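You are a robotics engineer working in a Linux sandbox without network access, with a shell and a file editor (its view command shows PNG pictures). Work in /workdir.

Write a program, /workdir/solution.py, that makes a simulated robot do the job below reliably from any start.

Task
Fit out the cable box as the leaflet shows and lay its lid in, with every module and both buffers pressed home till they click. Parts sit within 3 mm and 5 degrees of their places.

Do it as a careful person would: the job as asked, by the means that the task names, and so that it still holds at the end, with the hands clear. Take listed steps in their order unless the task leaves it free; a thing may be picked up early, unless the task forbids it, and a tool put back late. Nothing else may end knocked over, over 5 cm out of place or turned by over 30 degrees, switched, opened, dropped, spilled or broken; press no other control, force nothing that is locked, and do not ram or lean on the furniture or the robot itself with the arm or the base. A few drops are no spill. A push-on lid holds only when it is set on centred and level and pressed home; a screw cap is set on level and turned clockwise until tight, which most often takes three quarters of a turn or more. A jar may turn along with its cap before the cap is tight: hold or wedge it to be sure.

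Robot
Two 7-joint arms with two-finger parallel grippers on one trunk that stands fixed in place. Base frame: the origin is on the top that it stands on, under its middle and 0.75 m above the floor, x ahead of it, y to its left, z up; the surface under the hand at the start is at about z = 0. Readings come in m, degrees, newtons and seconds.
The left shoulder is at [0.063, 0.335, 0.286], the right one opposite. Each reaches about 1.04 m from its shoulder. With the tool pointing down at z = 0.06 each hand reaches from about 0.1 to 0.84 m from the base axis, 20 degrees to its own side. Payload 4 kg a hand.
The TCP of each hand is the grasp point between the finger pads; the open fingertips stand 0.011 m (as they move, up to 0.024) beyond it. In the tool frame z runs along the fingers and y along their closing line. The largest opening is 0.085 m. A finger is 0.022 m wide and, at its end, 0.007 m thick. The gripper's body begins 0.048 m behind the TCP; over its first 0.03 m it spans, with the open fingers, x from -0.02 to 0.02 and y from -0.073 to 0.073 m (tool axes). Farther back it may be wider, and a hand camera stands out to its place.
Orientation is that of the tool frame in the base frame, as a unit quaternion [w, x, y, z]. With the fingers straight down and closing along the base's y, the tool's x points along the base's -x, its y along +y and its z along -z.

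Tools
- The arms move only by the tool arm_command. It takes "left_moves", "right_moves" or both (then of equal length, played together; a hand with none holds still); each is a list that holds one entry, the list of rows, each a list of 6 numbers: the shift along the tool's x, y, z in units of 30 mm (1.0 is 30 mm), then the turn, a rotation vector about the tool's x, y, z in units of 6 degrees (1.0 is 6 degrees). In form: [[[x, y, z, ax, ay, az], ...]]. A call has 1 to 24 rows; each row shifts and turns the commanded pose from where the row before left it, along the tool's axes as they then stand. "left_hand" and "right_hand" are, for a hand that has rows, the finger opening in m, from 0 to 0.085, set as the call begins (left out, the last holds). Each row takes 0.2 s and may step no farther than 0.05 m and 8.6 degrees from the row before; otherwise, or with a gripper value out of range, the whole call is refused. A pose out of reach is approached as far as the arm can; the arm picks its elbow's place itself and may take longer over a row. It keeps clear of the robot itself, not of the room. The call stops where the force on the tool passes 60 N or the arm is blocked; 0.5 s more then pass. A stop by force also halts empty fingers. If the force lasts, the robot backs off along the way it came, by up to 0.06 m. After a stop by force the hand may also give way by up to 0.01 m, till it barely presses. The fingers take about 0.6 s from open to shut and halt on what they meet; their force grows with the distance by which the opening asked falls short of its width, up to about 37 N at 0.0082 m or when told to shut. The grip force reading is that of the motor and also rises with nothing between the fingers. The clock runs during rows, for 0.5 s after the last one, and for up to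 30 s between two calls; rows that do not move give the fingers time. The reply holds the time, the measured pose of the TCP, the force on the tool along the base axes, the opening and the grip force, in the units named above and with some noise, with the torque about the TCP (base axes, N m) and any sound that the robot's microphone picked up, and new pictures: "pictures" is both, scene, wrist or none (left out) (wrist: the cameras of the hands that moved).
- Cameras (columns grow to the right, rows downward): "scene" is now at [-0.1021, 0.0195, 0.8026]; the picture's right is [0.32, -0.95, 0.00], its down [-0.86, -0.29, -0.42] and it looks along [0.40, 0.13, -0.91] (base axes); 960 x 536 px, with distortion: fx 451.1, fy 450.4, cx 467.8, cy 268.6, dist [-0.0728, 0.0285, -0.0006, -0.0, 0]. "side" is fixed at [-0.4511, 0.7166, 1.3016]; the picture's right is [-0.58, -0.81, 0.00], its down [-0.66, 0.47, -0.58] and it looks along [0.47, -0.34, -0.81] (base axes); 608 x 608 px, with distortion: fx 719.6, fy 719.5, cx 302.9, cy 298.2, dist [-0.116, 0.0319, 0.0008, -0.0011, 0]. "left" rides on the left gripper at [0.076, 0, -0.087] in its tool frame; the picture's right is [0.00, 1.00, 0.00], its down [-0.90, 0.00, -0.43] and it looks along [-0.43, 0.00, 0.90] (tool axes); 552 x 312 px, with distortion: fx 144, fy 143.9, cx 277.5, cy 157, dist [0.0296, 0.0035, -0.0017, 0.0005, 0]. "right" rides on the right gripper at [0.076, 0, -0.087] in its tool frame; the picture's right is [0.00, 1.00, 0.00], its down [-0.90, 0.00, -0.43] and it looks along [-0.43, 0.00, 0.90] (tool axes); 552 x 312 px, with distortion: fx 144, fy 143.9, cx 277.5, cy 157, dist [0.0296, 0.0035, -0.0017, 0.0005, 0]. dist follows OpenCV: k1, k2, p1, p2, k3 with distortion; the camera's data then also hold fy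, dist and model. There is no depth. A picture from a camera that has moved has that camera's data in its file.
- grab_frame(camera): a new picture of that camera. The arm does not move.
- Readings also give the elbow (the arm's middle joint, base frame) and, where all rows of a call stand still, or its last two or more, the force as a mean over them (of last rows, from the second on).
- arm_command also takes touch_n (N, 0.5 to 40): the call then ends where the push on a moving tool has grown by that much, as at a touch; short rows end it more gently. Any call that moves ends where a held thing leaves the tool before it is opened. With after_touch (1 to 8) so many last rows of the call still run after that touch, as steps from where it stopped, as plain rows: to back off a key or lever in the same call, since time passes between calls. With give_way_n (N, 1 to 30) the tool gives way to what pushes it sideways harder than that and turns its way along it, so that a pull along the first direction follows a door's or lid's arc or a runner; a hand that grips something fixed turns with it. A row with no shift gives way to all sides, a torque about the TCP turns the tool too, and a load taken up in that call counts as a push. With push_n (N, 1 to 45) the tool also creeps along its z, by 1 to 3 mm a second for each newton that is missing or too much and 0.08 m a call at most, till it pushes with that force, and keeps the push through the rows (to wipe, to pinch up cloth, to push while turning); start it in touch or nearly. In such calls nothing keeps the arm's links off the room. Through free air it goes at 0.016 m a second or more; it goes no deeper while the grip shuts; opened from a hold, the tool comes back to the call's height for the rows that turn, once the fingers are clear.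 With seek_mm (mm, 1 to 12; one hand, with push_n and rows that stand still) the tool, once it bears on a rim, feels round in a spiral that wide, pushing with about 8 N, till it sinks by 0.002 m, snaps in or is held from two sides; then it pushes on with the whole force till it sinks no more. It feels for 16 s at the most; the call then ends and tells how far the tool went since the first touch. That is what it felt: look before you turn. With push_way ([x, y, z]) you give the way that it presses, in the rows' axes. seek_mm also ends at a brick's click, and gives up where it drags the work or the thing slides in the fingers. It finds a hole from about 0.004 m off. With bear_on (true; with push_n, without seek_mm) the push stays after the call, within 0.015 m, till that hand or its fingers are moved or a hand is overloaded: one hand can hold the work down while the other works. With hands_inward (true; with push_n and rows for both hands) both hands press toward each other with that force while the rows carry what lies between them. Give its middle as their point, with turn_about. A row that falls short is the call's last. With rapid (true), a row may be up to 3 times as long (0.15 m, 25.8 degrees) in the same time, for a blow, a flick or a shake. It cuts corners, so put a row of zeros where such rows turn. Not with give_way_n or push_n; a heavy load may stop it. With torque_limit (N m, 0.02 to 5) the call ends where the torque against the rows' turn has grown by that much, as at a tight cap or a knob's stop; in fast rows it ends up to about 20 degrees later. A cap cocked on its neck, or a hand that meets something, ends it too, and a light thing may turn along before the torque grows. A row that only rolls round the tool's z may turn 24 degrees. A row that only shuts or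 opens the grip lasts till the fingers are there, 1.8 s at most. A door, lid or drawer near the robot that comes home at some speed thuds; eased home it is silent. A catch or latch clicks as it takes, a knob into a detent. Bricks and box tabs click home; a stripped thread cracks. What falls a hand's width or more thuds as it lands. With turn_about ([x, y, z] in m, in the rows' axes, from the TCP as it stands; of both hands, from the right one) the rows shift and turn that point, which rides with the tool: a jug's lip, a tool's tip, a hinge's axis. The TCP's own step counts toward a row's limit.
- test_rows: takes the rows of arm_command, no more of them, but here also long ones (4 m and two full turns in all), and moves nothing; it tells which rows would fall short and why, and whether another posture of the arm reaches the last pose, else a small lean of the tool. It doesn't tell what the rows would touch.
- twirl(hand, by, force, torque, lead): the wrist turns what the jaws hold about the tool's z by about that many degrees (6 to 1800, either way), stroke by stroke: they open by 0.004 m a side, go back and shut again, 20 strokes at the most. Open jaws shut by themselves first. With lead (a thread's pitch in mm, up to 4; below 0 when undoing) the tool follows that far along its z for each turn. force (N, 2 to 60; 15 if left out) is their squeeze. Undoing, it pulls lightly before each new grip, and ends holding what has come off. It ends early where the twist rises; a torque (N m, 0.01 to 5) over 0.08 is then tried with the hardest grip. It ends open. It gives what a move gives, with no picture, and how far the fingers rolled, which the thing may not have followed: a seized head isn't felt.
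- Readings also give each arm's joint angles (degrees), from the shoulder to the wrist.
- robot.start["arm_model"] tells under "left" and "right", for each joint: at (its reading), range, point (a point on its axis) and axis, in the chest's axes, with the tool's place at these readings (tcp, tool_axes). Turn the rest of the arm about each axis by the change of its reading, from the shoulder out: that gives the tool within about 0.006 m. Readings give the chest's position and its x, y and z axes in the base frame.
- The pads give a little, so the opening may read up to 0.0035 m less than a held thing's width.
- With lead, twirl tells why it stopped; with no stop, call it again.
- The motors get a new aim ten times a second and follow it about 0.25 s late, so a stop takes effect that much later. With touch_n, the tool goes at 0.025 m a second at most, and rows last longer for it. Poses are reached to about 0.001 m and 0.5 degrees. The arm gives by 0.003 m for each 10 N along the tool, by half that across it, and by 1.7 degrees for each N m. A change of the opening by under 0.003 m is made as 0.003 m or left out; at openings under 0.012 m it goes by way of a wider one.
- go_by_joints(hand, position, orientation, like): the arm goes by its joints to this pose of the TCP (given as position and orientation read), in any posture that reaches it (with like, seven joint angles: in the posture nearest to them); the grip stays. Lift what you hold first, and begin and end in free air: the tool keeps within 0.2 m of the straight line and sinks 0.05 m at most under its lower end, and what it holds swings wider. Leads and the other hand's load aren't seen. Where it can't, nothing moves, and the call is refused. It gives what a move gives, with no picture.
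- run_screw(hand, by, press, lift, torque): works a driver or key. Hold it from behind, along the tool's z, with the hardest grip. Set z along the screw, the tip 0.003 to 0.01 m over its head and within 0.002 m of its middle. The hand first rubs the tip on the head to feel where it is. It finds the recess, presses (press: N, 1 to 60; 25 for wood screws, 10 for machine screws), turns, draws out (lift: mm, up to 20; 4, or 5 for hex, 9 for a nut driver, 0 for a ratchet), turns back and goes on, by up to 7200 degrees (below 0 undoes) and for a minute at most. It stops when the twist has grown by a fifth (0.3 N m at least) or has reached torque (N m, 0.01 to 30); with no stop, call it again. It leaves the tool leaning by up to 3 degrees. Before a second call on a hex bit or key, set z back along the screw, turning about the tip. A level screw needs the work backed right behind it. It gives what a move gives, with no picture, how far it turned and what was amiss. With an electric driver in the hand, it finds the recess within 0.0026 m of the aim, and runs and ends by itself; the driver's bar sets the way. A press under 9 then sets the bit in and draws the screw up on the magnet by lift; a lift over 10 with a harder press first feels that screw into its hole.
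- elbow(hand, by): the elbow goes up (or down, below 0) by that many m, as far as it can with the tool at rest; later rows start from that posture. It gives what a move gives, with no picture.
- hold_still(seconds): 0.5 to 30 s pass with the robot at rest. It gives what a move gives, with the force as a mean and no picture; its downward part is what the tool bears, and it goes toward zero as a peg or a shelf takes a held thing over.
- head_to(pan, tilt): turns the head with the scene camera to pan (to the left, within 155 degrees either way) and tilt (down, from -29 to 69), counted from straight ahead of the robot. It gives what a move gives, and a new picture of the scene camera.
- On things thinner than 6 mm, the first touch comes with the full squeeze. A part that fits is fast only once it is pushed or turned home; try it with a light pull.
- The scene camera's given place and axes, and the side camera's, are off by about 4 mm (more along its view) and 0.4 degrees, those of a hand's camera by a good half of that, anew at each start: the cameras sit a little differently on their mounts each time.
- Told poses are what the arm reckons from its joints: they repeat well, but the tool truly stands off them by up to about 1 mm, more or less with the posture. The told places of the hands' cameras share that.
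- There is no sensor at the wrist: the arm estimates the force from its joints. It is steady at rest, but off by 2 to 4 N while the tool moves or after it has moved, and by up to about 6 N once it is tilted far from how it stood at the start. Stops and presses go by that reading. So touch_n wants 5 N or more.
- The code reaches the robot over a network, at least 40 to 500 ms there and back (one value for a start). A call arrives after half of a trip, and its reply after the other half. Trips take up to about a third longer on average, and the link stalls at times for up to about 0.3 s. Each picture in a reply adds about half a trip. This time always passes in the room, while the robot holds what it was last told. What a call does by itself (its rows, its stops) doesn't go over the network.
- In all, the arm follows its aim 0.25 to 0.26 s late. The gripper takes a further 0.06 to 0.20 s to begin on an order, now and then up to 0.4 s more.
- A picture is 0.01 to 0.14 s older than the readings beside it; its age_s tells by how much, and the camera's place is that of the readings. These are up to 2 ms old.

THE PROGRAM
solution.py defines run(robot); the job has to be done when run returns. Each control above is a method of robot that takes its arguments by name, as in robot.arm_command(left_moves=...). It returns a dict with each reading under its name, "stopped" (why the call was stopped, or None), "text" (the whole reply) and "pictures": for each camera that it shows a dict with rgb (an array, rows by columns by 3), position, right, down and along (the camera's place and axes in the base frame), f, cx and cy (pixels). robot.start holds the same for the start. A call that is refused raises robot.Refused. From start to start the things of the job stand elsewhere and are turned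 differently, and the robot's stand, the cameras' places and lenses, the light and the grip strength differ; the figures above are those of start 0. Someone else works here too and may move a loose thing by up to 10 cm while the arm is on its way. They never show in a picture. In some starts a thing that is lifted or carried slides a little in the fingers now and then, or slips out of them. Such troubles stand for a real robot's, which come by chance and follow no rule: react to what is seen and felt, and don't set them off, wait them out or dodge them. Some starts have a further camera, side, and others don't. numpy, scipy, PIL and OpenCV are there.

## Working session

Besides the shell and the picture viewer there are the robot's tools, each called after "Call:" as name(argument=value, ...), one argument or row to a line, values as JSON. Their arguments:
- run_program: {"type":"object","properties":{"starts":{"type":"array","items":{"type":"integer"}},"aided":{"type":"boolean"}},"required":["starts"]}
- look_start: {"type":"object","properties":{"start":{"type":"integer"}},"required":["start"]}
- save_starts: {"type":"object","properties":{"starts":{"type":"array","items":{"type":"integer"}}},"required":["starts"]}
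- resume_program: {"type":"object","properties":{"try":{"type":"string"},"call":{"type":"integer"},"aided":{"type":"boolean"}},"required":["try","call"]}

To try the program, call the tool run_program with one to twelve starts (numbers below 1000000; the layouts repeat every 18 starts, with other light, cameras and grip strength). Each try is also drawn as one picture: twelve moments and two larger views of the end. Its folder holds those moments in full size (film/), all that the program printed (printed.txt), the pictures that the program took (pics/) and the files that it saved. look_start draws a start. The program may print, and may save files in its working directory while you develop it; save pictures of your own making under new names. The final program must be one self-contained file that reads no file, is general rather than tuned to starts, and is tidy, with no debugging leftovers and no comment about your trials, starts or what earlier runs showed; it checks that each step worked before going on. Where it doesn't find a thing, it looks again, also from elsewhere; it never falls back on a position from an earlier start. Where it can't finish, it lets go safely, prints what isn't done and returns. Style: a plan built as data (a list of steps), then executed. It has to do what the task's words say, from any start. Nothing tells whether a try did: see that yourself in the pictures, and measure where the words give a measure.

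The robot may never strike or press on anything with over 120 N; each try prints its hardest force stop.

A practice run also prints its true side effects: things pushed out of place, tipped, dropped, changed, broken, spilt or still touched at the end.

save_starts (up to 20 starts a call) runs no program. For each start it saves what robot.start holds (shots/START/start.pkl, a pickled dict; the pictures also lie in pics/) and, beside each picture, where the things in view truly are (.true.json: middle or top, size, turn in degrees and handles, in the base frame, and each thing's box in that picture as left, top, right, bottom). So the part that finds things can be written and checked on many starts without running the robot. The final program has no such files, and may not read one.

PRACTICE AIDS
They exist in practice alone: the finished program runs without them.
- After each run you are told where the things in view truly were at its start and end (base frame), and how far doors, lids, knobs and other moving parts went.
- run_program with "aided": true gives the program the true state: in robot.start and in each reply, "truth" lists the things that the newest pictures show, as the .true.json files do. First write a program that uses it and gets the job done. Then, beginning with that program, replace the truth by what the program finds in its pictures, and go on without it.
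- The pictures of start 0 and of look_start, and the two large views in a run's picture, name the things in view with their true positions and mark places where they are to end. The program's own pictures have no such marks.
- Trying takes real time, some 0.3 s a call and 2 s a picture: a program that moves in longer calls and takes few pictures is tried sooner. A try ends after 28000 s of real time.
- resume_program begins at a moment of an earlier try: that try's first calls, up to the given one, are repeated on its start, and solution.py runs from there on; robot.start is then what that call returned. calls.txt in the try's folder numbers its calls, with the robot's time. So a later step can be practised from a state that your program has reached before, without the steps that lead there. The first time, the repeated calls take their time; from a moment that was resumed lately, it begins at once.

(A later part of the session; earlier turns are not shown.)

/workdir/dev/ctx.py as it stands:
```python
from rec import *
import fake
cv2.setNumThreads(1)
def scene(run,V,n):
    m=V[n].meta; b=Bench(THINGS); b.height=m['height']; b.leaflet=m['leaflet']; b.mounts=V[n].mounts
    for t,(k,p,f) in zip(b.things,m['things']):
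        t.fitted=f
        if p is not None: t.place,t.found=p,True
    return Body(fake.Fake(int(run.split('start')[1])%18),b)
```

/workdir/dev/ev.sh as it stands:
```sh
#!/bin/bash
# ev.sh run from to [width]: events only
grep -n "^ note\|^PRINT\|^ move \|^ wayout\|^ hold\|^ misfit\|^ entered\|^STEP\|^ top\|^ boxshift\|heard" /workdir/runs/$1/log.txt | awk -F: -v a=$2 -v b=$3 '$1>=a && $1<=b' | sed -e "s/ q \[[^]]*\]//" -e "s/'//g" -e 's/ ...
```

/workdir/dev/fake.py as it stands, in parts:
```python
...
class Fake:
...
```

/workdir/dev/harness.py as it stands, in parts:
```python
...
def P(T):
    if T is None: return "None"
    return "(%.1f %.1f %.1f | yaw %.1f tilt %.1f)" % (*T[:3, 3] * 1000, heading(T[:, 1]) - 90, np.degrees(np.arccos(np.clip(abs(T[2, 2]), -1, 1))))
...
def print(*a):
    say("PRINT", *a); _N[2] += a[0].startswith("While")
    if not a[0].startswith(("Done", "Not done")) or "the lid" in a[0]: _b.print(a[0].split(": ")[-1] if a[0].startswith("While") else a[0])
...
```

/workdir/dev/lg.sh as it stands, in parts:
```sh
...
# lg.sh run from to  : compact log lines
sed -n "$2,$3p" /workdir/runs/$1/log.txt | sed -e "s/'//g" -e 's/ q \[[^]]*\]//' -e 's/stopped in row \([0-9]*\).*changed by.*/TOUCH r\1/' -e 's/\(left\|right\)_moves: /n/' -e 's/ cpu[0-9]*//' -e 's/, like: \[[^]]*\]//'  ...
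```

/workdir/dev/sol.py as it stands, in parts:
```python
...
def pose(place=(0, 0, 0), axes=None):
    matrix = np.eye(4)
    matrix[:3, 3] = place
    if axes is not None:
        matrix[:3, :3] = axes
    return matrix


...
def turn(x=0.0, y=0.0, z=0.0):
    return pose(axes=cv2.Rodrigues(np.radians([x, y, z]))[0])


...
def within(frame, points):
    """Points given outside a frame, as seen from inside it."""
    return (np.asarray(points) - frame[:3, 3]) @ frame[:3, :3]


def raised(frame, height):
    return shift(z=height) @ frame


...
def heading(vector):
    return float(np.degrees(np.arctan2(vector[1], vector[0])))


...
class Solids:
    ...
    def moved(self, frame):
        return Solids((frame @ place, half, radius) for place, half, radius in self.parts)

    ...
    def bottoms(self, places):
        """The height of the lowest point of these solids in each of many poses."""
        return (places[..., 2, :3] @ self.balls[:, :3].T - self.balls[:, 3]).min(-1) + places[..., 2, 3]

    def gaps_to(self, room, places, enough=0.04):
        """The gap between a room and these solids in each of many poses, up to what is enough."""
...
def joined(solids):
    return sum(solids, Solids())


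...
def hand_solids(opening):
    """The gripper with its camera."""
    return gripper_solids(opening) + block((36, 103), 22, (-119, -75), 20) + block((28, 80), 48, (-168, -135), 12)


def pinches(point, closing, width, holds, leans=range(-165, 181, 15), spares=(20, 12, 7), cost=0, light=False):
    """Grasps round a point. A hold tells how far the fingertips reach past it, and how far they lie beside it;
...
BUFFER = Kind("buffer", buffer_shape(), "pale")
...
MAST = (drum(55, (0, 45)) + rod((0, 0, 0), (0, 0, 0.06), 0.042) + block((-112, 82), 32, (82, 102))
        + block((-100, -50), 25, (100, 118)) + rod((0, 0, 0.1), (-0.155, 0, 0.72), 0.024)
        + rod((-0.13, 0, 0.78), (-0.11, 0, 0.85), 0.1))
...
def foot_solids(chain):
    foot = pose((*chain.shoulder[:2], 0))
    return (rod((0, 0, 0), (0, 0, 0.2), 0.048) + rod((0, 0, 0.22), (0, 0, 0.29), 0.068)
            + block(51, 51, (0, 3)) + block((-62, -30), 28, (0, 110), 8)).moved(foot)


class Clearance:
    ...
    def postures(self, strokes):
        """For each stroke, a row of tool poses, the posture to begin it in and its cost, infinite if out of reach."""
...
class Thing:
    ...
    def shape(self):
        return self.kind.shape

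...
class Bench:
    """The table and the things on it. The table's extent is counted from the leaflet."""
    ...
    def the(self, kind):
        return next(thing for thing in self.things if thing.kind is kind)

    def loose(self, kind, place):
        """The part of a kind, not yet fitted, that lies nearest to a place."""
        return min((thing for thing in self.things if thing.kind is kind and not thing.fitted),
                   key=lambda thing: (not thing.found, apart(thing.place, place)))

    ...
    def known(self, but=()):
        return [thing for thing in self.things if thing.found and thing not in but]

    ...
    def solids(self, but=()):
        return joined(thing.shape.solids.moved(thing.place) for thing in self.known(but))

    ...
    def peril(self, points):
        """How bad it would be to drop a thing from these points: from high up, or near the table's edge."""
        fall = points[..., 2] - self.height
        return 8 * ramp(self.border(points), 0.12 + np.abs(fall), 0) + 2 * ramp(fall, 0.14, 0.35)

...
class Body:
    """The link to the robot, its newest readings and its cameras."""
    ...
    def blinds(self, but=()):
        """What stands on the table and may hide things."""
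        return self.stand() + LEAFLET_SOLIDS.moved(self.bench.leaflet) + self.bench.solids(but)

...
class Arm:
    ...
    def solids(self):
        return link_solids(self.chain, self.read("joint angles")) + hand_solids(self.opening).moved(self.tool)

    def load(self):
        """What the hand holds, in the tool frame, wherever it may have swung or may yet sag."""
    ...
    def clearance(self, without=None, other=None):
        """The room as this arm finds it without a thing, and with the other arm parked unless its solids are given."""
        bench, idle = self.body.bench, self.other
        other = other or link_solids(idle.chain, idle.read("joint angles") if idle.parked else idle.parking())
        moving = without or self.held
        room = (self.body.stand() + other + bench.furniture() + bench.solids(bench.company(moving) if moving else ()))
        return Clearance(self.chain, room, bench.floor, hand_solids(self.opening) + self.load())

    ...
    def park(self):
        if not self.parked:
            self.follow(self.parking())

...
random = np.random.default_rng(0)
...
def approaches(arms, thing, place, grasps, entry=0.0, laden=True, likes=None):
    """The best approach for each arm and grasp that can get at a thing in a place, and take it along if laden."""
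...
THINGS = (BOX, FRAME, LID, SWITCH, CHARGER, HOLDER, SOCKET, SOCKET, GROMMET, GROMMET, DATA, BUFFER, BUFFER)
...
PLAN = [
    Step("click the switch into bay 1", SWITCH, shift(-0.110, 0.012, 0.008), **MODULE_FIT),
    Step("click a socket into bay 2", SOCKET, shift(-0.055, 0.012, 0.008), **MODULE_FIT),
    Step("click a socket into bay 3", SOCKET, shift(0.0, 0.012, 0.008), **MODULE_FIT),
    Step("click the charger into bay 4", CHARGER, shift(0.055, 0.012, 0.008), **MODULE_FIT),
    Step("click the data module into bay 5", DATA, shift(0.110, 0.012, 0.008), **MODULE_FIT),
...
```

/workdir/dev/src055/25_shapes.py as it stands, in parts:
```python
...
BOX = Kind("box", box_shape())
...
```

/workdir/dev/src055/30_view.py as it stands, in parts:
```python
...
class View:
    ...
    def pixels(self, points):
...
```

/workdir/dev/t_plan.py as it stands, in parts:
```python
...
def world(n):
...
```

```bash
cd /workdir/dev && cat > t_why3.py <<'EOF'
from t_plan import *
import pickle
def state(run,k,n):
    things,mounts,h,leaf,_=pickle.load(open(f'/workdir/runs/{run}/state{k}.pkl','rb'))
    b=Bench(THINGS); b.height,b.leaflet=h,leaf
    for t,(p,f,g) in zip(b.things,things): t.place,t.found,t.fitted=p,f,g
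    body=Body(fake.Fake(n),b)
    for a in body.arms: a.park()
    return b,body
def why(b,body,part,lim=-15,sel=lambda g:True):
    place=part.place
    named={'mast':MAST,'feet':joined(foot_solids(a.chain) for a in body.arms),**{t.kind.name+str(i):t.shape.solids.moved(t.place) for i,t in enumerate(b.known([part]))}}
    near=lambda S,T:sorted((round(float(S.gaps_to(r,T).min()*1e3),1),k) for k,r in named.items())[:2]
    cs=[a.clearance(without=part) for a in body.arms]
    for gi,g in enumerate(part.shape.grasps):
        if not sel(g): continue
        for like in part.shape.likes:
            tool=place@like@g.tool
            if -tool[2,2]<.45 or hand_solids(g.width).bottoms(tool)<b.height+.0003: continue
            st=np.array([[pose(-tool[:3,2]*.06)@raised(tool,.006),raised(tool,.006),tool]]); gap=near(hand_solids(g.width+.007),st[0])
            if gap[0][0]>lim: print(gi,'w%.0f'%(g.width*1e3),'lean %.0f to %.0f cam %.0f'%(np.degrees(np.arccos(min(1,-tool[2,2]))),heading(-tool[:3,2]),heading(tool[:3,0])),gap,[float(round(c.postures(st)[1][0],1)) for c in cs])
if __name__=='__main__':
    b,body=state('056_start161',8,17)
    part=min([t for t in b.things if t.kind is BUFFER],key=lambda t:t.place[0,3]); print(P(part.place),part.middle,[a.chain.shoulder for a in body.arms])
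    why(b,body,part,-8)
EOF
OMP_NUM_THREADS=1 python t_why3.py | cut -c1-150 | head -60
```

```text
(105.0 -266.2 1.3 | yaw -166.2 tilt 90.0) [ 0.09623396 -0.26836329  0.00128962] [array([0.060034, 0.330212, 0.2857  ]), array([ 0.060166, -0.329788,  
13 w12 lean 45 to 14 cam -166 [(-4.2, 'feet'), (-0.4, 'frame1')] [0.4, 2.1]
35 w18 lean 45 to 104 cam -76 [(-0.7, 'feet'), (6.5, 'mast')] [inf, inf]
38 w18 lean 30 to 104 cam 104 [(-2.4, 'feet'), (4.1, 'frame1')] [1.6, inf]
38 w18 lean 45 to 104 cam 104 [(-1.9, 'frame1'), (-0.7, 'feet')] [inf, inf]
66 w16 lean 45 to -8 cam 172 [(-4.3, 'feet'), (16.2, 'frame1')] [0.5, 2.5]
74 w16 lean 45 to -8 cam -8 [(-4.3, 'feet'), (7.7, 'frame1')] [0.3, 1.0]
92 w20 lean 45 to 86 cam -94 [(-4.6, 'frame1'), (1.6, 'box0')] [0.3, 2.0]
103 w20 lean 16 to 70 cam 88 [(-3.3, 'feet'), (18.0, 'frame1')] [0.6, inf]
124 w20 lean 30 to 122 cam 122 [(-4.3, 'feet'), (30.3, 'frame1')] [1.5, inf]
```

```bash
cd /workdir/dev && sed -n 1,122p ../src/30_view.py | grep -n "def \|robot" | cut -c1-170; grep -n "stand()\|blinds(" ../src/*.py | cut -c8-170 | grep -v "^64\|^55"; OMP_NUM_THREADS=1 python - <<'EOF'
from rec import *
from scipy.optimize import least_squares
vs=load('056_start161',upto=150)
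d={v.number:v for v in vs}
at=np.array([[0.11,-0.28,0]])
obs={79:(193,215),80:(173,210),121:(218,177),143:(160,205)}
def res(p,keys): return np.concatenate([d[n].pixels(p[None])[0]-(d[n].pixels(at)[0]-40+np.array(obs[n])/5) for n in keys])
r=least_squares(res,at[0],args=([79,80],)); print(r.x*1e3,r.fun)
EOF
```

```text
7:    """One picture, with its camera's place and with the robot as it stood in it."""
9:    def __init__(self, camera, picture, mounts, robot):
15:        self.robot = Solids((place, half, radius + MM) for place, half, radius in robot.parts)
18:    def place(self):
22:    def eye(self):
25:    def pixels(self, points):
34:    def grain(self, points):
38:    def depths(self, solids):
49:    def robot_depths(self):
50:        return cv2.erode(self.depths(self.robot), np.ones((3, 3)))
52:    def frames(self, points):
56:    def sees(self, points, depths=None, pixels=None):
57:        """Whether the points lie in the picture, and before the robot or whatever the depths show."""
58:        depths = self.robot_depths if depths is None else depths
62:    def shades(self):
66:    def ridges(self):
70:    def noise(self):
76:def ridges(shades, counted=Ellipsis):
84:def sample(image, pixels, mode=cv2.INTER_LINEAR):
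89:def as_complex(pairs):
96:    def __init__(self, frame, x, y, cell):
100:    def points(self, height):
103:    def sweep(self, layers, turning, step):
60_survey.py:18:    bench, blinds = body.bench, body.blinds()
62_search.py:94:        bench, blinds = body.bench, body.blinds(body.bench.company(thing))
70_grasps.py:60:    berths = gripper_solids(width + min(spares) * MM).gaps_to(arm.body.stand(), strokes[usable, ::2], BERTH)
70_grasps.py:78:    room = body.blinds(bench.company(thing)).gaps(points + (0, 0, 15 * MM)) - min(thing.shape.radius, 0.08)
70_grasps.py:93:    shape, room = thing.shape, body.blinds([thing])
70_grasps.py:166:    room = body.blinds([thing])
70_grasps.py:201:    start, room = box.place, body.blinds(bench.company(box))
[ 110. -280.    0.] [ 1.4 -3.   5.4 -2. ]
```

```bash
cd /workdir && n=$(grep -n "^STEP click a buffer into the left" runs/056_start164/log.txt | cut -d: -f1); dev/ev.sh 056_start164 1 $n 120 | grep "note buffer"; dev/ev.sh 056_start164 $n 5000 130 | grep -v "note box\|note frame\|hold\|misfit" | head -64
```

```text
71: note buffer holder (147.7 13.5 -0.1 -40.2 0.0) sup 0.95 n127 score 0.76 ok
110: note buffer (137.9 -236.0 6.0 -128.8 90.0) sup 0.23 n0 score 0.12 REJECTED
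117: note buffer (-27.2 -112.9 6.0 83.5 90.0) sup 0.66 n0 score 0.75 ok
126: note buffer (130.2 -246.5 6.0 74.4 90.0) sup 0.22 n0 score 0.13 REJECTED
138: note buffer (48.2 423.6 6.0 -121.0 90.0) sup 0.37 n0 score 0.26 REJECTED
159: note buffer (37.5 -386.7 6.0 -20.0 90.0) sup 0.23 n0 score 0.20 REJECTED
171: note buffer (145.1 -356.9 6.0 -249.6 90.0) sup 0.25 n0 score 0.21 REJECTED
716:STEP click a buffer into the left hole call 466
723: note buffer (-26.9 -113.1 6.0 86.9 90.0) sup 0.63 n0 score 0.68 ok
724: move buffer left via (358.6 -61.5 6.0 -225.0 90.0) take 2.7 (-26.2 -101.1 25.6 86.9 0.0) op32 give 0.1 (350.1 -53.0 25.6 -225
731: note buffer (-27.1 -112.6 6.0 86.4 90.0) sup 0.78 n0 score 0.84 ok
757: note buffer (359.4 -61.9 6.0 -231.0 90.0) sup 0.54 n0 score 0.58 ok
758: move buffer right SEAT take 2.7 (340.6 -38.6 22.3 -231.0 60.0) op32 give 1.5 (215.3 -167.8 72.6 -159.6 30.0) op20 4.7s
768: note buffer (359.1 -62.2 6.0 -230.0 90.0) sup 0.78 n0 score 0.80 ok
785: note buffer (228.5 -162.0 106.6 20.4 0.1) sup 0.56 n15 ok
791: note buffer (199.7 -175.0 55.3 20.4 0.1) sup 0.74 n15 ok
803:   c532 t1283 (214.8 -168.8 71.5 -159.4 30.7) F [-0.3, 0.0, 1.1] w12.3 [heard: snap]
804: entered True [ 0.1 -0.  -0. ]
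812:PRINT Done: click a buffer into the left hole.
813:STEP click a buffer into the right hole call 536
866: note buffer (-60.7 313.5 6.0 6.3 90.0) sup 0.30 n0 score 0.19 REJECTED
879: note buffer (729.7 -670.7 6.0 -168.4 90.0) sup 0.20 n0 score 0.18 REJECTED
887: note buffer (732.8 -626.2 6.0 13.9 90.0) sup 0.32 n0 score 0.25 REJECTED
899: note buffer (238.6 -279.2 6.0 -263.2 90.0) sup 0.54 n0 score 0.51 ok
907: note buffer (239.3 -279.8 6.0 -265.8 90.0) sup 0.66 n0 score 0.72 ok
908: move buffer NONE 0.6s
909: wayout (239.3 -279.8 6.0 -265.8 90.0) (261.8 -318.8 6.0 -265.8 90.0) 5.9s
932: note buffer (260.9 -321.9 6.0 48.2 90.0) sup 0.24 n0 score 0.20 REJECTED
978: note buffer (-43.4 318.2 6.0 -107.9 90.0) sup 0.37 n0 score 0.29 REJECTED
991: note buffer (-69.8 285.1 6.0 33.5 90.0) sup 0.29 n0 score 0.21 REJECTED
1002: note buffer (954.7 -366.1 6.0 -95.2 90.0) sup 0.38 n0 score 0.31 REJECTED
1009: note buffer (1073.0 -233.0 6.0 -113.3 90.0) sup 0.36 n0 score 0.30 REJECTED
1082: note buffer (1055.3 -208.1 6.0 -252.2 90.0) sup 0.51 n0 score 0.41 REJECTED
1090: note buffer (791.4 16.1 6.0 -9.0 90.0) sup 0.42 n0 score 0.32 REJECTED
1101: note buffer (-41.3 -351.9 6.0 -237.7 90.0) sup 0.32 n0 score 0.22 REJECTED
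1110: note buffer (56.4 -409.5 6.0 -119.8 90.0) sup 0.26 n0 score 0.25 REJECTED
1183: note buffer (1058.8 -211.3 6.0 -252.6 90.0) sup 0.51 n0 score 0.43 REJECTED
1192: note buffer (792.3 15.8 6.0 -8.8 90.0) sup 0.41 n0 score 0.32 REJECTED
1203: note buffer (205.0 -31.4 6.0 -74.7 90.0) sup 0.29 n0 score 0.24 REJECTED
1213: note buffer (-29.2 -336.3 6.0 -42.3 90.0) sup 0.31 n0 score 0.29 REJECTED
1214:PRINT  the buffer is not to be found.
1261: note buffer (-45.9 315.5 6.0 -107.9 90.0) sup 0.34 n0 score 0.27 REJECTED
1273: note buffer (992.8 -322.1 6.0 -99.2 90.0) sup 0.40 n0 score 0.33 REJECTED
1282: note buffer (273.4 -297.7 6.0 -259.6 90.0) sup 0.55 n0 score 0.54 ok
1290: note buffer (274.1 -297.6 6.0 -251.1 90.0) sup 0.44 n0 score 0.48 ok
1291: move buffer NONE 0.6s
1292: wayout (274.1 -297.6 6.0 -251.1 90.0) (289.5 -339.9 6.0 -251.1 90.0) 0.9s
1309: note buffer (295.6 -338.0 6.0 -5.1 90.0) sup 0.20 n0 score 0.12 REJECTED
1355: note buffer (-65.6 288.3 6.0 38.5 90.0) sup 0.30 n0 score 0.21 REJECTED
1362: note buffer (-49.5 314.3 6.0 28.4 90.0) sup 0.42 n0 score 0.30 REJECTED
1375: note buffer (993.6 -320.8 6.0 -99.6 90.0) sup 0.40 n0 score 0.31 REJECTED
1384: note buffer (285.0 -304.6 6.0 -259.0 90.0) sup 0.54 n0 score 0.51 ok
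1392: note buffer (285.7 -304.8 6.0 -256.3 90.0) sup 0.56 n0 score 0.55 ok
1393: move buffer NONE 0.6s
1394: wayout (285.7 -304.8 6.0 -256.3 90.0) (301.1 -347.1 6.0 -256.3 90.0) 1.9s
1411: note buffer (312.4 -336.3 17.6 -152.4 0.0) sup 0.19 n0 score 0.16 REJECTED
1458: note buffer (-46.7 314.3 6.0 -107.7 90.0) sup 0.39 n0 score 0.31 REJECTED
1472: note buffer (-41.1 320.5 6.0 -112.5 90.0) sup 0.31 n0 score 0.21 REJECTED
1483: note buffer (986.5 -334.0 6.0 -102.4 90.0) sup 0.32 n0 score 0.33 REJECTED
1490: note buffer (1065.8 -240.7 6.0 -105.8 90.0) sup 0.41 n0 score 0.37 REJECTED
1560: note buffer (299.5 -318.1 6.0 -255.6 90.0) sup 0.56 n0 score 0.60 ok
1569: note buffer (300.6 -317.7 6.0 -255.1 90.0) sup 0.61 n0 score 0.73 ok
1570: move buffer NONE 0.7s
1571: wayout (300.6 -317.7 6.0 -255.1 90.0) (316.0 -360.0 6.0 -255.1 90.0) 1.9s
1596: note buffer (329.0 -350.7 17.6 -220.4 0.0) sup 0.18 n0 score 0.15 REJECTED
1643: note buffer (-45.5 315.8 6.0 -107.7 90.0) sup 0.37 n0 score 0.28 REJECTED
1658: note buffer (-73.0 294.2 6.0 -164.0 90.0) sup 0.28 n0 score 0.20 REJECTED
1667: note buffer (980.5 -335.3 6.0 -99.9 90.0) sup 0.36 n0 score 0.27 REJECTED
1737: note buffer (316.6 -333.7 6.0 -247.1 90.0) sup 0.67 n0 score 0.69 ok
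1746: note buffer (316.8 -333.7 6.0 -247.2 90.0) sup 0.64 n0 score 0.68 ok
1747: move buffer NONE 0.6s
```

```bash
cd /workdir && dev/ev.sh 056_start164 1747 5000 130 | grep -v "note box\|note frame\|hold\|misfit\|REJ" | head -14; sed -n '1292,1302p;1394,1404p' runs/056_start164/log.txt | grep "arm {" | sed -e "s/ cpu[0-9]* //" -e "s/'//g" -e "s/ q \[[^]]*\]//" | cut -c1-170; sed -n 84,215p src/62_search.py
```

```text
1747: move buffer NONE 0.6s
1748: wayout (316.8 -333.7 6.0 -247.2 90.0) (332.2 -376.0 6.0 -247.2 90.0) 0.7s
1809: note buffer (334.8 -350.2 6.0 -240.3 90.0) sup 0.56 n0 score 0.63 ok
1818: note buffer (334.8 -349.9 6.0 -238.3 90.0) sup 0.61 n0 score 0.69 ok
1819: move buffer right via (345.9 -48.7 6.0 -45.0 90.0) take 4.3 (327.2 -348.1 26.8 49.1 4.6) op40 give 2.7 (353.6 -48.8 26.8 -11
1828: note buffer (334.5 -350.1 6.0 -237.3 90.0) sup 0.78 n0 score 0.81 ok
1853: note buffer (345.4 -48.5 6.0 -44.9 90.0) sup 0.56 n0 score 0.73 ok
1854: move buffer right SEAT take 2.7 (366.6 -69.7 22.3 -44.9 60.0) op32 give 1.5 (403.6 -324.0 72.6 -99.4 30.0) op20 4.3s
1861: note buffer (345.5 -48.7 6.0 -44.3 90.0) sup 0.71 n0 score 0.82 ok
1876: note buffer (406.0 -309.5 105.6 80.4 0.3) sup 0.61 n15 ok
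1882: note buffer (401.2 -340.5 54.4 80.7 0.2) sup 0.78 n15 ok
1898:   c1319 t4117 (400.3 -324.5 72.1 -101.2 31.9) F [0.2, -0.1, 0.5] w12.3 [heard: snap]
1899: entered True [-3.  -3.6  0. ]
1907:PRINT Done: click a buffer into the right hole.
   c879 t2512arm {right_moves: 1, right_hand: 0.0} (239.9 -368.6 42.9 | yaw -179.9 tilt 20.3) F [1.1, -0.2, -0.2] w0.0   
   c882 t2519arm {right_moves: 13, touch_n: 6} (250.7 -285.7 30.7 | yaw -249.9 tilt 59.8) F [-1.3, -0.9, 1.9] w0.0   
   c883 t2521arm {right_moves: 5, touch_n: 6} (251.9 -285.4 24.1 | yaw -250.0 tilt 60.2) F [-0.8, 0.1, 2.2] w0.0   
   c884 t2526arm {right_moves: 24, touch_n: 12} (269.4 -333.9 24.4 | yaw -249.9 tilt 60.1) F [-0.8, 1.7, 1.8] w0.0   
   c885 t2527arm {right_moves: 1, touch_n: 12} (270.2 -335.2 24.3 | yaw -249.9 tilt 60.1) F [-0.9, 1.7, 2.0] w0.0   
   c886 t2530arm {right_moves: 11, touch_n: 6} (252.0 -285.7 26.5 | yaw -250.5 tilt 60.1) F [0.3, 0.4, 1.4] w0.0   
   c887 t2531arm {right_moves: 1} (251.9 -286.0 29.5 | yaw -250.5 tilt 60.1) F [0.4, 1.0, 1.0] w0.0   
   c888 t2533arm {right_moves: 6} (237.1 -336.1 61.5 | yaw -250.0 tilt 60.1) F [-0.4, 1.8, 1.9] w0.0   
   c951 t2789arm {right_moves: 1, right_hand: 0.0} (288.8 -305.0 99.2 | yaw -240.0 tilt 19.9) F [0.4, 1.2, -0.3] w0.0   
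   c954 t2797arm {right_moves: 12, touch_n: 6} (265.4 -297.3 30.8 | yaw -250.0 tilt 60.0) F [-0.3, -0.9, 2.6] w0.0   
   c955 t2799arm {right_moves: 5, touch_n: 6} (264.9 -296.5 23.7 | yaw -250.2 tilt 60.1) F [-0.1, -0.5, 3.2] w0.0   
   c956 t2804arm {right_moves: 24, touch_n: 12} (283.1 -344.2 24.0 | yaw -250.0 tilt 60.0) F [0.4, 2.6, 1.0] w0.0   
   c957 t2805arm {right_moves: 1, touch_n: 12} (283.7 -346.8 24.1 | yaw -250.0 tilt 60.0) F [0.3, 2.7, 1.0] w0.0   
   c958 t2808arm {right_moves: 11, touch_n: 6} (264.8 -297.1 25.7 | yaw -250.2 tilt 60.1) F [-0.3, 0.0, 1.7] w0.0   
   c959 t2809arm {right_moves: 1} (265.2 -297.3 30.8 | yaw -250.0 tilt 60.0) F [-0.4, 1.4, 0.2] w0.0   
   c960 t2811arm {right_moves: 5} (252.0 -347.4 60.7 | yaw -249.5 tilt 59.6) F [0.3, 1.7, 0.4] w0.0   
    lifts = (relief[rows, columns].T - points[..., 2]).max(1)
    lifts -= random.uniform(0, 0.6 * min(shape.radius, 0.03), count) * random.choice((0, 0, 1), count)
    origins[:, 2] += lifts
    return seeds[(lifts + points[..., 2].min(1) > table + 1.5 * MM) & (origins[:, 2] < table + 0.12)]


class Evidence:
    """Views, with all else that is known to stand in them, against which many poses of a thing are scored at once."""

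    def __init__(self, body, views, thing):
        bench, blinds = body.bench, body.blinds(body.bench.company(thing))
        self.bench, self.blinds, self.depths, self.tints, self.fields = bench, blinds, {}, {}, {}
        self.decoys = [] if thing.found or not thing.kind.small else bench.known()
        table = bench.chart(0.015, 0.03).points(bench.height)
        for view in views:
            self.depths[view] = np.minimum(view.robot_depths, view.depths(blinds) + 2 * MM)
            bare = table[view.sees(table, self.depths[view])]
            if len(bare) > 5:
                shades = view.shades()
                self.tints[view] = shades - np.percentile(sample(shades, view.pixels(bare)), 60, axis=0).astype("f")
        self.views = list(self.tints)

    def ridges(self, view):
        """A view's edges. In the search for a lost part, those that known things account for count less."""
        if view not in self.fields:
            drawn, depths = np.zeros_like(view.ridges), cv2.dilate(self.depths[view], None) + 4 * MM
            for other in self.decoys:
                edges = other.shape.edges[other.shape.showing(within(other.place, view.eye), other.shape.edges)]
                edges = edges[view.sees(carry(other.place, edges[:, 0]), depths)]
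                ends = view.pixels(carry(other.place, edges[:, :1] + edges[:, 1:2] * EDGE_STEP * [[-0.5], [0.5]]))
                for (start, end), way in zip(ends.round().astype(int), as_complex(unit(ends[:, 1] - ends[:, 0])) ** 2):
                    cv2.line(drawn, start, end, (float(way.real), float(way.imag)), 3)
            explained = ramp((unit(view.ridges) * drawn).sum(2, keepdims=True), 0.4, 0.8)
            self.fields[view] = view.ridges * (1 - 0.65 * explained).astype("f")
        return self.fields[view]

    def nearest(self, point, count):
        """The views that show a point most finely."""
        points = point + CORNERS * 8 * MM
        shares = {view: view.sees(points, self.depths[view]).mean() for view in self.views}
        return sorted((view for view in self.views if shares[view] >= 0.5),
                      key=lambda view: view.grain(point) / shares[view])[:count]

    def laid(self, chart, height, read):
        """The mean over the views of what `read` makes of their tints, laid on a chart at a height over the table."""
        points, total, weight = chart.points(self.bench.height + height), 0, 0.3
        for view in self.views:
            pixels = view.pixels(points)
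            seen = view.sees(points, self.depths[view], pixels)
            if seen.any():
                share = seen * np.minimum(2.5 * MM / view.grain(points), 1) ** 2
                total, weight = total + share * read(sample(self.tints[view], pixels), seen), weight + share
        return total / weight + np.zeros(points.shape[:2])

    def faint(self, kind, place):
        """Whether this is a buffer on the pale table, where its edges hardly show."""
        return kind is BUFFER and abs(kind.shape.solids.bottoms(place) - self.bench.height) < MM

    def likeness(self, places, view):
        """How well a view agrees with the shades of a buffer on the table, in each of many poses."""
        def detail(patches):
            return (patches - ndimage.gaussian_filter(patches, 2, axes=(1, 2))).reshape(len(patches), -1)

        middles = places[:, :3, 3] + places[:, :3, :3] @ BUFFER.shape.middle
        middles, rows = np.unique(middles.round(5), axis=0, return_inverse=True)
        axes, columns = np.unique(places[:, :3, 2].round(3), axis=0, return_inverse=True)
        sight, steps = unit(middles.mean(0) - view.eye), np.arange(-14, 15) * MM
        side = unit(np.cross(sight, view.place[:3, 1]))
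        patch = steps[:, None, None] * side + steps[:, None] * np.cross(sight, side)
        points, whole = middles[:, None, None] + patch, np.exp(-(np.hypot(steps[:, None], steps) / (13 * MM)) ** 4)
        pixels = view.pixels(points)
        windows = (whole * view.sees(points, self.depths[view] + 4 * MM, pixels)).reshape(len(middles), -1)
        seen = sample(self.tints[view], pixels, cv2.INTER_CUBIC).mean(3)
        seen = unit(windows * detail(np.maximum(seen, np.median(seen) - 0.6)))
        drawn = buffer_shades(axes, patch.reshape(-1, 3), sight).reshape(-1, *whole.shape)
        drawn = detail(ndimage.gaussian_filter(drawn, view.grain(middles[0]) / MM, axes=(1, 2))).T
        matches = (seen * windows) @ drawn / np.sqrt(windows ** 2 @ drawn ** 2 + 1e-9)
        matches = matches.reshape(len(middles), -1, len(axes)).max(1)
        return matches[rows, columns] * ramp(windows.sum(1) / whole.sum(), 0, 0.7)[rows]

    def scores(self, kind, places, views, tolerance):
        """From 0 to 1, how well the views bear out each of many poses."""
        if self.faint(kind, places[0]):
            return np.maximum(np.mean([self.likeness(places, view) for view in views], 0), 0) ** 1.5
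        return self.outlined(kind, places, views, tolerance)

    def outlined(self, kind, places, views, tolerance):
        """How well the views show a part's edges, within a tolerance, and its colour in each of many poses."""
        edges, sights, showing = kind.shape.sketch
        usable = np.flatnonzero(showing.mean(0) > 0.02)[:36 if tolerance > 3 * MM else 180]
        axes, origins = places[:, :3, :3].transpose(0, 2, 1), places[:, None, :3, 3]
        points, ways = edges[usable, 0] @ axes + origins, edges[usable, 1] @ axes * MM
        skin = (0.75 * edges[:20, 0] + 0.25 * kind.shape.middle) @ axes + origins
        total = 0
        for view in views:
            grain = view.grain(origins[0, 0])
            blur = max(tolerance / grain - 0.5, 0.1)
            field = cv2.GaussianBlur(self.ridges(view), (0, 0), blur) * np.float32(np.hypot(1, blur))
            eyes = ((view.eye - origins) @ places[:, :3, :3])[:, 0] - kind.shape.middle
            pixels = view.pixels(points)
            along = as_complex(view.pixels(points + ways) - pixels)
            lengths = np.abs(along) * showing[(eyes @ sights.T).argmax(1)][:, usable]
            shown = lengths * view.sees(points, self.depths[view] + 4 * MM, pixels)
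            match = (as_complex(sample(field, pixels)) * along.conj() / (along + 1e-6)).real
            score = (shown * np.clip(match, -0.3, 1)).sum(1) / (0.7 * shown.sum(1) + 0.3 * lengths.sum(1) + 1e-6)
            if kind.colour:
                pixels = view.pixels(skin)
                seen = view.sees(skin, self.depths[view], pixels)
                agreeing = (seen * tinted(kind.colour, sample(self.tints[view], pixels))).sum(1) / (seen.sum(1) + 0.5)
                score = score * (0.2 + 0.8 * agreeing ** 2)
            total = total + score
        return total / len(views)

    def marked(self, kind, place):
        """How well the views show the marks that tell a part's pose from its twin."""
        if kind is GROMMET:
            points, total = carry(place, kind.marks), 0
            for view in self.views:
                hidden = kind.shape.solids.hide(within(place, view.eye), kind.marks)
                hidden |= ~view.sees(points, self.depths[view])
                pale, dark = sample(self.tints[view], view.pixels(points)).mean(2).T
                total += np.clip(pale - dark - 0.1, -0.2, 0.2) @ ~hidden.any(1)
            return total
        sightings = [Sighting(shape, place, view, self.blinds) for view in self.views
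                     for shape in (kind.shape, Shape(kind.shape.solids, kind.marks))]
        measures = [sighting.measure(place, 2) for sighting in sightings if len(sighting.edges) > 3]
        return sum(np.mean(clear * np.exp(-(misses / 0.7) ** 2)) for _, _, misses, _, clear in measures)

    def hunt(self, kind, seeds, freedom, views, tolerance):
        """Narrow many rough poses down to the one that fits best."""
        shape, places = kind.shape, np.array(seeds)
        free = np.abs(freedom).sum(1) > 0
```

```bash
cd /workdir/dev && cat t_mc.py | cut -c1-220; sed -n '/^def box_shape/,/^def module_shape/p' ../src/25_shapes.py | cut -c1-140; OMP_NUM_THREADS=1 python - <<'EOF' 2>&1 | cut -c1-150 | head -40
from t_why3 import *
b,body=state('056_start164',9,2)
part=[t for t in b.things if t.kind is BUFFER and not t.fitted][0]
part.place=pose((.2741,-.2976,.006))@turn(z=-251.1)@turn(y=90); part.found=True; print(P(part.place),within(b.the(BOX).place,part.middle)*1e3)
why(b,body,part,-5)
EOF
```

```text
from t_plan import *
EXTRA=[g for skew,mid,w in ((0,12,12.5),(11,12,14),(22,12,16),(35,11,17),(50,10,17),(61,9,19.5),(72,9,19.5),(81,9,19),(90,9,18)) for s in (1,-1) for g in pinches((0,0,mid),turn(x=s*skew),w,[(4.5,0),(3,7),(3,-7),(4.5,9),(
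def cases(n,count=8):
    b,body=world(n); box=b.the(BOX); rng=np.random.default_rng(n)
    for k,st in enumerate(PLAN):
        seat=box.place@st.seat; p=b.loose(st.kind,seat); home=p.middle.copy()
        if k in (2,5,8):
            room=body.blinds([p]); c=0
            while c<count:
                x=home+(seat[:3,3]-home)*rng.uniform()+rng.normal(0,.05,3); x[2]=b.height
                rest=p.shape.rests[1] if st.kind is GROMMET else p.shape.rests[0] if st.kind is BUFFER else p.shape.rests[rng.integers(4)]
                pl=pose(x)@turn(z=rng.uniform(0,360))@rest
                if p.shape.solids.gaps_to(room,pl)<0 or b.peril(x)>7.5: continue
                c+=1; p.place=pl; p.found=True
                yield b,body,p,st,k,c
        p.place,p.found,p.fitted=seat,True,True
if __name__=='__main__':
  for n in map(int,sys.argv[1:]):
    o=[];t0=time.time()
    for b,body,p,st,k,c in cases(n):
        if st.kind is not BUFFER or approaches(body.arms,p,p.place,p.shape.grasps): continue
        if approaches(body.arms,p,p.place,EXTRA): o.append("X")
        near=sorted((round(float(p.shape.solids.gaps_to(s,p.place,.1))*1e3),nm) for nm,s in [(t.kind.name[:5],t.shape.solids.moved(t.place)) for t in b.known([p])]+[('mast',MAST),('foot',joined(foot_solids(a.chain) for a
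        try: w,pl=way_out(body,p); o.append(st.kind.name[0]+('D' if hand_solids(0).bottoms(w.stroke[-1])>p.middle[2] else 'S')+'%.0f@%.0f'%(apart(pl,p.place)*1e3,tilt(w)))
        except Trouble: o.append('%s%d.%d:NONE%s'%(st.kind.name[0],k,c,str(near).replace("'",'').replace(' ','')))
    print(n,'%.0fs'%(time.time()-t0),*o,flush=True)
def box_shape():
    walls = (block(160, 62.5, (0, 3)) + block(160, (59.5, 62.5), (3, 58)).paired("y")
             + (block((157, 160), 59.5, (3, 32)) + block((157, 160), (15, 59.5), (32, 58)).paired("y")).paired("x"))
    webs = joined(block(x, (-6.6, 30.6), (3, 24)) for x in ((20.9, 34.1), (75.9, 89.1), (130.9, 140)))
    solids = walls + webs.paired("x") + block(140, (-14, -6.6), (3, 24)) + block(140, (30.6, 38), (3, 24))
    grasps = [grasp for y in (-61, 61) for grasp in pinches((0, y, 45), ALONG_Y, 3, [(15, 0)], range(-45, 46, 15))]
    return Shape(solids, rims(solids) + oblong(30, (-50, -30), 4), grasps, [UPRIGHT])


def frame_shape():
    rails = (block(152, (-70.3, -52.6), (15, 18)) + block(152, (51.8, 70.3), (15, 18))
             + block(160, (61.4, 70.3), (18, 22)) + block(165, (64, 67), (0, 15)).paired("y"))
    end = (block((152, 167.6), 70.3, (15, 18)) + block((160, 167.6), (-41.6, 70.3), (18, 22))
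           + block((152, 167.6), (-70.3, -41.6), (18, 22)) + block((162, 165), (22, 64), (0, 15)).paired("y")
           + block((120.3, 149), (-55, -25.3), (0, 5.7)))
    solids = rails + end.paired("x")
    holds = [(16.7, 0), (14, 0), (8, 0)]
    grasps = [grasp for y, cost in ((61.2, 0), (-61.4, 4))
              for grasp in pinches((0, y, 18), ALONG_Y, 17.5, holds, range(-45, 46, 15), cost=cost)]
    return Shape(solids, rims(solids) + ring(3, 5.7, -130, -35) + ring(3, 5.7, 130, -35), grasps, [UPRIGHT], 1,
                 pokes((0, 71, 22)))


def lid_shape():
    solids = block(159, 50.5, (0, 3)) + block(35, 3, (3, 18))
    grasps = pinches((0, 0, 12), ALONG_Y, 6.5, [(7, 0), (3.5, 0), (1, 0), (-1, 0)], range(-45, 46, 15))
    return Shape(solids, rims(solids), grasps, [UPRIGHT], 2, pokes((0, 0, 18)))


def module_shape(span):
(274.1 -297.6 6.0 | yaw 108.9 tilt 90.0) [ -1.88224063 -77.81123358   6.40033247]
66 w16 lean 45 to -93 cam 87 [(-4.1, 'box0'), (-3.8, 'frame1')] [inf, 2.3]
74 w16 lean 45 to -93 cam -93 [(-4.1, 'box0'), (-3.8, 'frame1')] [inf, 0.8]
```

```bash
cd /workdir/dev && cat > t_mc2.py <<'EOF'
"""Buffers next to obstacles: how many have a grasp, with the regular and with a richer set."""
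from t_plan import *
import sol
SK=((0,12,12.5),(15,12,15),(30,12,17),(45,10,17.5),(60,9,19.5),(75,9,19.5),(90,9,18))
def rich(holds,leans=range(45,136,15),skews=SK):
    return [g for skew,mid,w in skews for s in {skew,-skew%180} for g in pinches((0,0,mid),turn(x=s),w,holds,leans,spares=(12,5),cost=4)]
def usable(gs):
    sh=BUFFER.shape; lying=np.array([sh.rests[0]@l for l in sh.likes])
    return [g for g in gs if hand_solids(g.width).bottoms(lying@g.tool).max()>0]
SETS={'A':usable(rich([(4.5,0),(3,6),(3,-6)])),'B':usable(rich([(2,0),(2,4),(2,-4),(2,8),(2,-8)])),'C':usable(rich([(0.5,0),(0.5,4),(0.5,-4),(0.5,8),(0.5,-8)]))}
def cases(n,count):
    b,body=world(n); box=b.the(BOX); rng=np.random.default_rng(n)
    for k,st in enumerate(PLAN[:9]):
        seat=box.place@st.seat; p=b.loose(st.kind,seat)
        if k<8: p.place,p.found,p.fitted=seat,True,True
    room=body.blinds([p]); c=0
    named=[(t.kind.name[:5],t.shape.solids.moved(t.place)) for t in b.known([p])]+[('mast',MAST),('foot',joined(foot_solids(a.chain) for a in body.arms))]
    while c<count:
        x=np.array([rng.uniform(-.1,.6),rng.uniform(-.5,.5),b.height])
        pl=pose(x)@turn(z=rng.uniform(0,360))@p.shape.rests[0]
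        gap=p.shape.solids.gaps_to(room,pl,.05)
        if gap<0 or gap>.015 or b.peril(x)>5 or within(b.leaflet,x)[1]>-.06: continue
        c+=1; p.place=pl; p.found=True
        yield b,body,p,min((round(float(p.shape.solids.gaps_to(s,pl,.1))*1e3),nm) for nm,s in named)
if __name__=='__main__':
  print({k:len(v) for k,v in SETS.items()},len(BUFFER.shape.grasps))
  for n in map(int,sys.argv[1:]):
    o=[];t0=time.time()
    for b,body,p,near in cases(n,14):
        r='R' if approaches(body.arms,p,p.place,p.shape.grasps) else next((k for k,s in SETS.items() if approaches(body.arms,p,p.place,s)),'-')
        o.append(f'{near[1][:3]}{near[0]}:{r}')
    print(n,'%.0fs'%(time.time()-t0),*sorted(o),flush=True)
EOF
(OMP_NUM_THREADS=1 python t_mc2.py 0 2 5 > /tmp/m1.txt 2>&1 &); OMP_NUM_THREADS=1 python t_mc2.py 7 15 17; sleep 5; cat /tmp/m1.txt
```

```text
{'A': 280, 'B': 604, 'C': 676} 135
7 19s box100:R box100:R box11:A box14:R box3:- box7:- buf11:R buf4:R foo13:R foo9:R lid11:R lid6:R mas11:- mas15:R
15 11s box100:R box11:R box13:R buf1:R buf9:R lid13:R lid14:R lid17:R lid1:R lid2:R lid6:R lid8:R lid9:R mas5:C
17 19s box100:R box100:R box5:- box7:- foo7:R foo9:R lid0:R lid13:R lid14:R lid15:R lid1:R lid9:A mas2:C mas7:A
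{'A': 280, 'B': 604, 'C': 676} 135
0 10s box100:R box13:R buf0:R buf9:R foo14:R foo2:R foo8:- lid14:R lid14:R lid1:R lid6:R lid7:R lid9:R mas12:R
2 12s box13:A box13:R box6:- buf15:R lid1:R lid22:R lid2:R mas10:R mas12:R mas12:R mas14:R mas6:R mas8:R mas9:B
5 16s box100:R box3:C box3:C buf14:R buf4:R buf7:R foo2:C lid1:R lid40:R lid4:R lid9:R mas12:R mas12:R mas8:R
```

```bash
cd /workdir && sed -n 215,308p src/62_search.py; sed -n '/^def close_views/,$p' src/60_survey.py; sed -n '/def gaps_to/,/^    def /p;/def balls/,/^    def /p' src/20_solids.py
```

```text
        free = np.abs(freedom).sum(1) > 0
        while True:
            scores = self.scores(kind, places, views, tolerance)
            places = places[np.argsort(-scores)[:8 * free.sum()]]
            if tolerance < min(MM, shape.radius / 30):
                break
            tolerance *= 0.65 if free.sum() < 6 else 0.8
            copies = np.repeat(places, 4 * free.sum(), 0)
            changes = random.normal(size=(len(copies), 6)) * free * tolerance
            middles = copies[:, :3, :3] @ shape.middle + copies[:, :3, 3] + changes[:, :3]
            copies[:, :3, :3] = Rotation.from_rotvec(changes[:, 3:] / shape.radius).as_matrix() @ copies[:, :3, :3]
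            copies[:, :3, 3] = middles - copies[:, :3, :3] @ shape.middle
            places = np.concatenate([places, copies])
        faint = self.faint(kind, places[0])
        guess = (Guess(shape, places[0], freedom, self.blinds, scores.max()) if faint
                 else fit(shape, places[0], views, freedom, self.blinds, FINE))
        cores = carry(guess.place, shape.solids.balls[shape.solids.balls[:, 3] > 0, :3])
        overlap = -self.blinds.gaps(carry(guess.place, shape.edges[:, 0])).min()
        if overlap < min(OVERLAP, shape.radius / 3) and np.mean(self.blinds.gaps(cores) < 0) < 0.45:
            outline = self.outlined(kind, guess.place[None], views, MM)[0]
            guess.score = guess.support + 0.8 * outline - 0.1 if faint else np.sqrt(max(outline, 0) * guess.support)
        return guess

    def resting(self, kind, spot):
        """The best pose, if any view shows the spot, of a small part that lies about there on whichever face."""
        views = self.nearest(spot, 3)
        if not views:
            return []
        step, reach = kind.shape.radius / 4.5, 6 if kind is BUFFER else 2
        offsets = np.arange(-reach, reach + 1) * step
        seeds = np.array([pose((spot[0] + x, spot[1] + y, self.bench.height)) @ turn(z=yaw)
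                          for x, y, yaw in itertools.product(offsets, offsets, range(0, 360, 15))])
        guesses = [self.hunt(kind, seeds @ rest, LEVEL, views, 0.6 * step) for rest in kind.shape.rests]
        return [best(guesses)]

    def fallen(self, kind, place):
        """The best poses, each at another spot, of a part that has dropped from a place onto other things."""
        views = self.nearest(np.append(carry(place, kind.shape.middle)[:2], self.bench.height + 0.06), 4)
        guesses = [best([rough] + self.tumbled(kind, rough.place, 6 * MM, self.nearest(rough.middle, 3), 3))
                   for rough in self.tumbled(kind, place, 40 * MM, views, 8)]
        return [guess for guess in guesses if guess is best(
            other for other in guesses if np.linalg.norm(other.middle - guess.middle) < 10 * MM)]

    def tumbled(self, kind, place, scatter, views, count):
        """The best poses, at so many spots, of a part that lies anyhow on other things round about a place."""
        shape, seeds = kind.shape, strewn(kind.shape, place, scatter, self.blinds, self.bench.height)
        if not views or not len(seeds):
            return []
        tolerance, guesses = np.clip(shape.radius / 8, 3.1 * MM, 9 * MM), []
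        batches = np.array_split(seeds, 1 + len(seeds) // 5000)
        scores = np.concatenate([self.scores(kind, batch, views, tolerance) for batch in batches])
        middles = seeds[:, :3, :3] @ shape.middle + seeds[:, :3, 3]
        while len(guesses) < count and scores.max() > 0:
            near = np.linalg.norm(middles - middles[scores.argmax()], axis=1) < 3.5 * tolerance
            guesses.append(self.hunt(kind, seeds[near][:30000], FREE, views, tolerance))
            scores[near] = 0
        return guesses

    def spots(self, kind):
        """Places on the table where a small part of this kind may lie, the likeliest first."""
        def cue(tints, _):
            grey = tints.mean(2)
            if kind.colour == "pale":
                return ramp(np.maximum(ndimage.white_tophat(grey, 7), ndimage.black_tophat(grey, 7)), 0.03, 0.2)
            if kind.colour == "white":
                return ramp(ndimage.morphological_gradient(grey, 5), 0.08, 0.35)
            return tinted(kind.colour, tints)

        chart, size = self.bench.chart(3 * MM, 0.01), kind.shape.radius / (3 * MM)
        height = carry(kind.shape.rests[0], kind.shape.middle)[2] * 1.3
        points = chart.points(self.bench.height + height)
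        cues = self.laid(chart, height, cue) * (self.blinds.gaps(points - (0, 0, height / 2)) > height / 2 + 2 * MM)
        blobs = standing_out(cv2.GaussianBlur(cues, (0, 0), size / 4), 1.2 * size + 3)
        peaks = (blobs == ndimage.maximum_filter(blobs, int(2 * size) + 3)) & (blobs > 0.08)
        return points[peaks][np.argsort(-blobs[peaks])]

    def large(self, kind, freedom, height=0.0):
        """Level poses of the box, the frame or the lid at a height over the table, either way round, the best first."""
        chart, edges = self.bench.chart(4 * MM), kind.shape.edges
        edges = edges[(np.abs(edges[:, 1, 2]) < 0.5) & kind.shape.showing(np.array([0, 0, 9]), edges)]
        levels = np.round(edges[:, 0, 2] / 0.02)
        layers, vacant = [], self.blinds.gaps(chart.points(self.bench.height + 10 * MM)) > 7.5 * MM
        for level in np.unique(levels):
            points, ways, _ = edges[levels == level].transpose(1, 0, 2)
            field = self.laid(chart, height + points[:, 2].mean(), lambda tints, seen: as_complex(ridges(tints, seen)))
            layers.append((ndimage.gaussian_filter(field * vacant, 0.7), points, as_complex(ways) ** 2))
        found = [raised(place, self.bench.height + height) for place in chart.sweep(layers, 2, 3)]
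        reverse = next(place for place in found if place[:3, 0] @ found[0][:3, 0] < -0.98)
        guesses = []
        for place in (found[0], found[0] @ turn(z=180), reverse):
            points = carry(place, edges[:, 0])
            views = sorted(self.views, key=lambda view: -view.sees(points).mean() / view.grain(place[:3, 3]))
            guesses.append(self.hunt(kind, [place] * 40, freedom, views[:5], 6 * MM))
        return sorted(guesses, key=lambda guess: -guess.support)
def close_views(body, middle, radius, blinds, count=2):
    """Views from nearby of what lies round a point, each from another side."""
    options = np.array(list(itertools.product(range(0, 360, 30), (0, 20, -20, 45, -45), (0, 0.7, -0.7),
                                              np.array([0.135, 0.18, 0.24, 0.33]) + 0.55 * radius)))
    tools = np.array([pose(middle) @ turn(z=yaw) @ turn(y=lean) @ DOWN
                      @ pose(-carry(HAND_CAMERA, unit(np.array([aside, -0.15, 1])) * distance))
                      for yaw, lean, aside, distance in options])
    eyes = (tools @ HAND_CAMERA)[:, :3, 3]
    sights = unit(eyes - middle)
    hidden = np.mean([blinds.hide(middle + (spoke + (0, 0, 0.1)) * radius / 2, eyes) for spoke in spokes(6)], 0)
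    faults = (10 * options[:, 3] + 0.6 * np.abs(options[:, 2]) + np.abs(options[:, 1]) / 90 + 6 * hidden
              + 3 * np.abs(sights[:, 2] - 0.87))
    stands = []
    for arm in body.free_arms():
        clearance = arm.clearance()
        postures, costs = clearance.postures(tools[:, None])
        costs += faults + 0.7 * (not arm.other.parked) + np.abs(postures - arm.read("joint angles")).max(1) / 300
        usable = np.flatnonzero(np.isfinite(costs))
        stands += [(costs[index], sights[index], arm, postures[index])
                   for index in usable[clearance.of_hand(tools[usable]) > 1.2 * MARGIN]]
    views = []
    for _ in range(count + 2):
        if not stands or len(views) == count:
            break
        _, sight, arm, posture = min(stands, key=lambda stand: stand[0])
        stands = [(cost + 3 * ramp(other @ sight, 0.75, 1) + 0.5 * (owner is not arm), other, owner, angles)
                  for cost, other, owner, angles in stands]
        with suppress(Trouble):
            arm.travel(posture)
            views.append(arm.look())
    return views
    def balls(self):
        """Balls that fill the solids, as rows of x, y, z and radius."""
        rows = []
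        for place, half, radius in self.parts:
            core = half.min()
            spacing = max(1.6 * core + radius, half.max() / 6, 8 * MM)
            steps = [np.linspace(-end, end, 1 + int(np.ceil(2 * end / spacing))) for end in half - core]
            rows += [(*carry(place, centre), core + radius) for centre in itertools.product(*steps)]
            if not radius:
                rows += [(*corner, 0.0) for corner in carry(place, CORNERS * half)]
        return np.array(rows)

    def bottoms(self, places):
    def gaps_to(self, room, places, enough=0.04):
        """The gap between a room and these solids in each of many poses, up to what is enough."""
        flat = places.reshape(-1, 4, 4)
        centres = self.balls[:, :3] @ flat[:, :3, :3].transpose(0, 2, 1) + flat[:, None, :3, 3]
        lows, highs = (centres - self.balls[:, 3:]).min(1), (centres + self.balls[:, 3:]).max(1)
        nearest = np.full(len(flat), enough)
        for part in room.parts:
            place, half, radius = part
            span = np.abs(place[:3, :3]) @ half + radius
            near = np.maximum(lows - place[:3, 3] - span, place[:3, 3] - span - highs).max(1) < nearest
            if near.any():
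                gaps = Solids([part]).gaps(centres[near]) - self.balls[:, 3]
                nearest[near] = np.minimum(nearest[near], gaps.min(1))
        return nearest.reshape(places.shape[:-2])


def extent(*sides):
    """Rows of the low and the high ends of sides in millimetres; a single number n stands for -n to n."""
    return np.array([(-side, side) if np.isscalar(side) else side for side in sides]).T * MM


def block(x, y, z, radius=0):
    low, high = extent(x, y, z)
    return Solids([(pose((low + high) / 2), (high - low) / 2 - radius * MM, radius * MM)])


def rod(start, end, radius):
    way = np.subtract(end, start)
    slope = np.degrees(np.arctan2(np.hypot(*way[:2]), way[2]))
    place = pose(np.add(start, end) / 2) @ turn(z=heading(way)) @ turn(y=slope)
    return Solids([(place, np.array([0, 0, np.linalg.norm(way) / 2]), radius)])


def drum(radius, z):
    slat = block(radius * np.cos(np.pi / 8), radius * np.sin(np.pi / 8), z)
    return joined(slat.moved(turn(z=angle)) for angle in (0, 45, 90, 135))


def joined(solids):
    return sum(solids, Solids())
```

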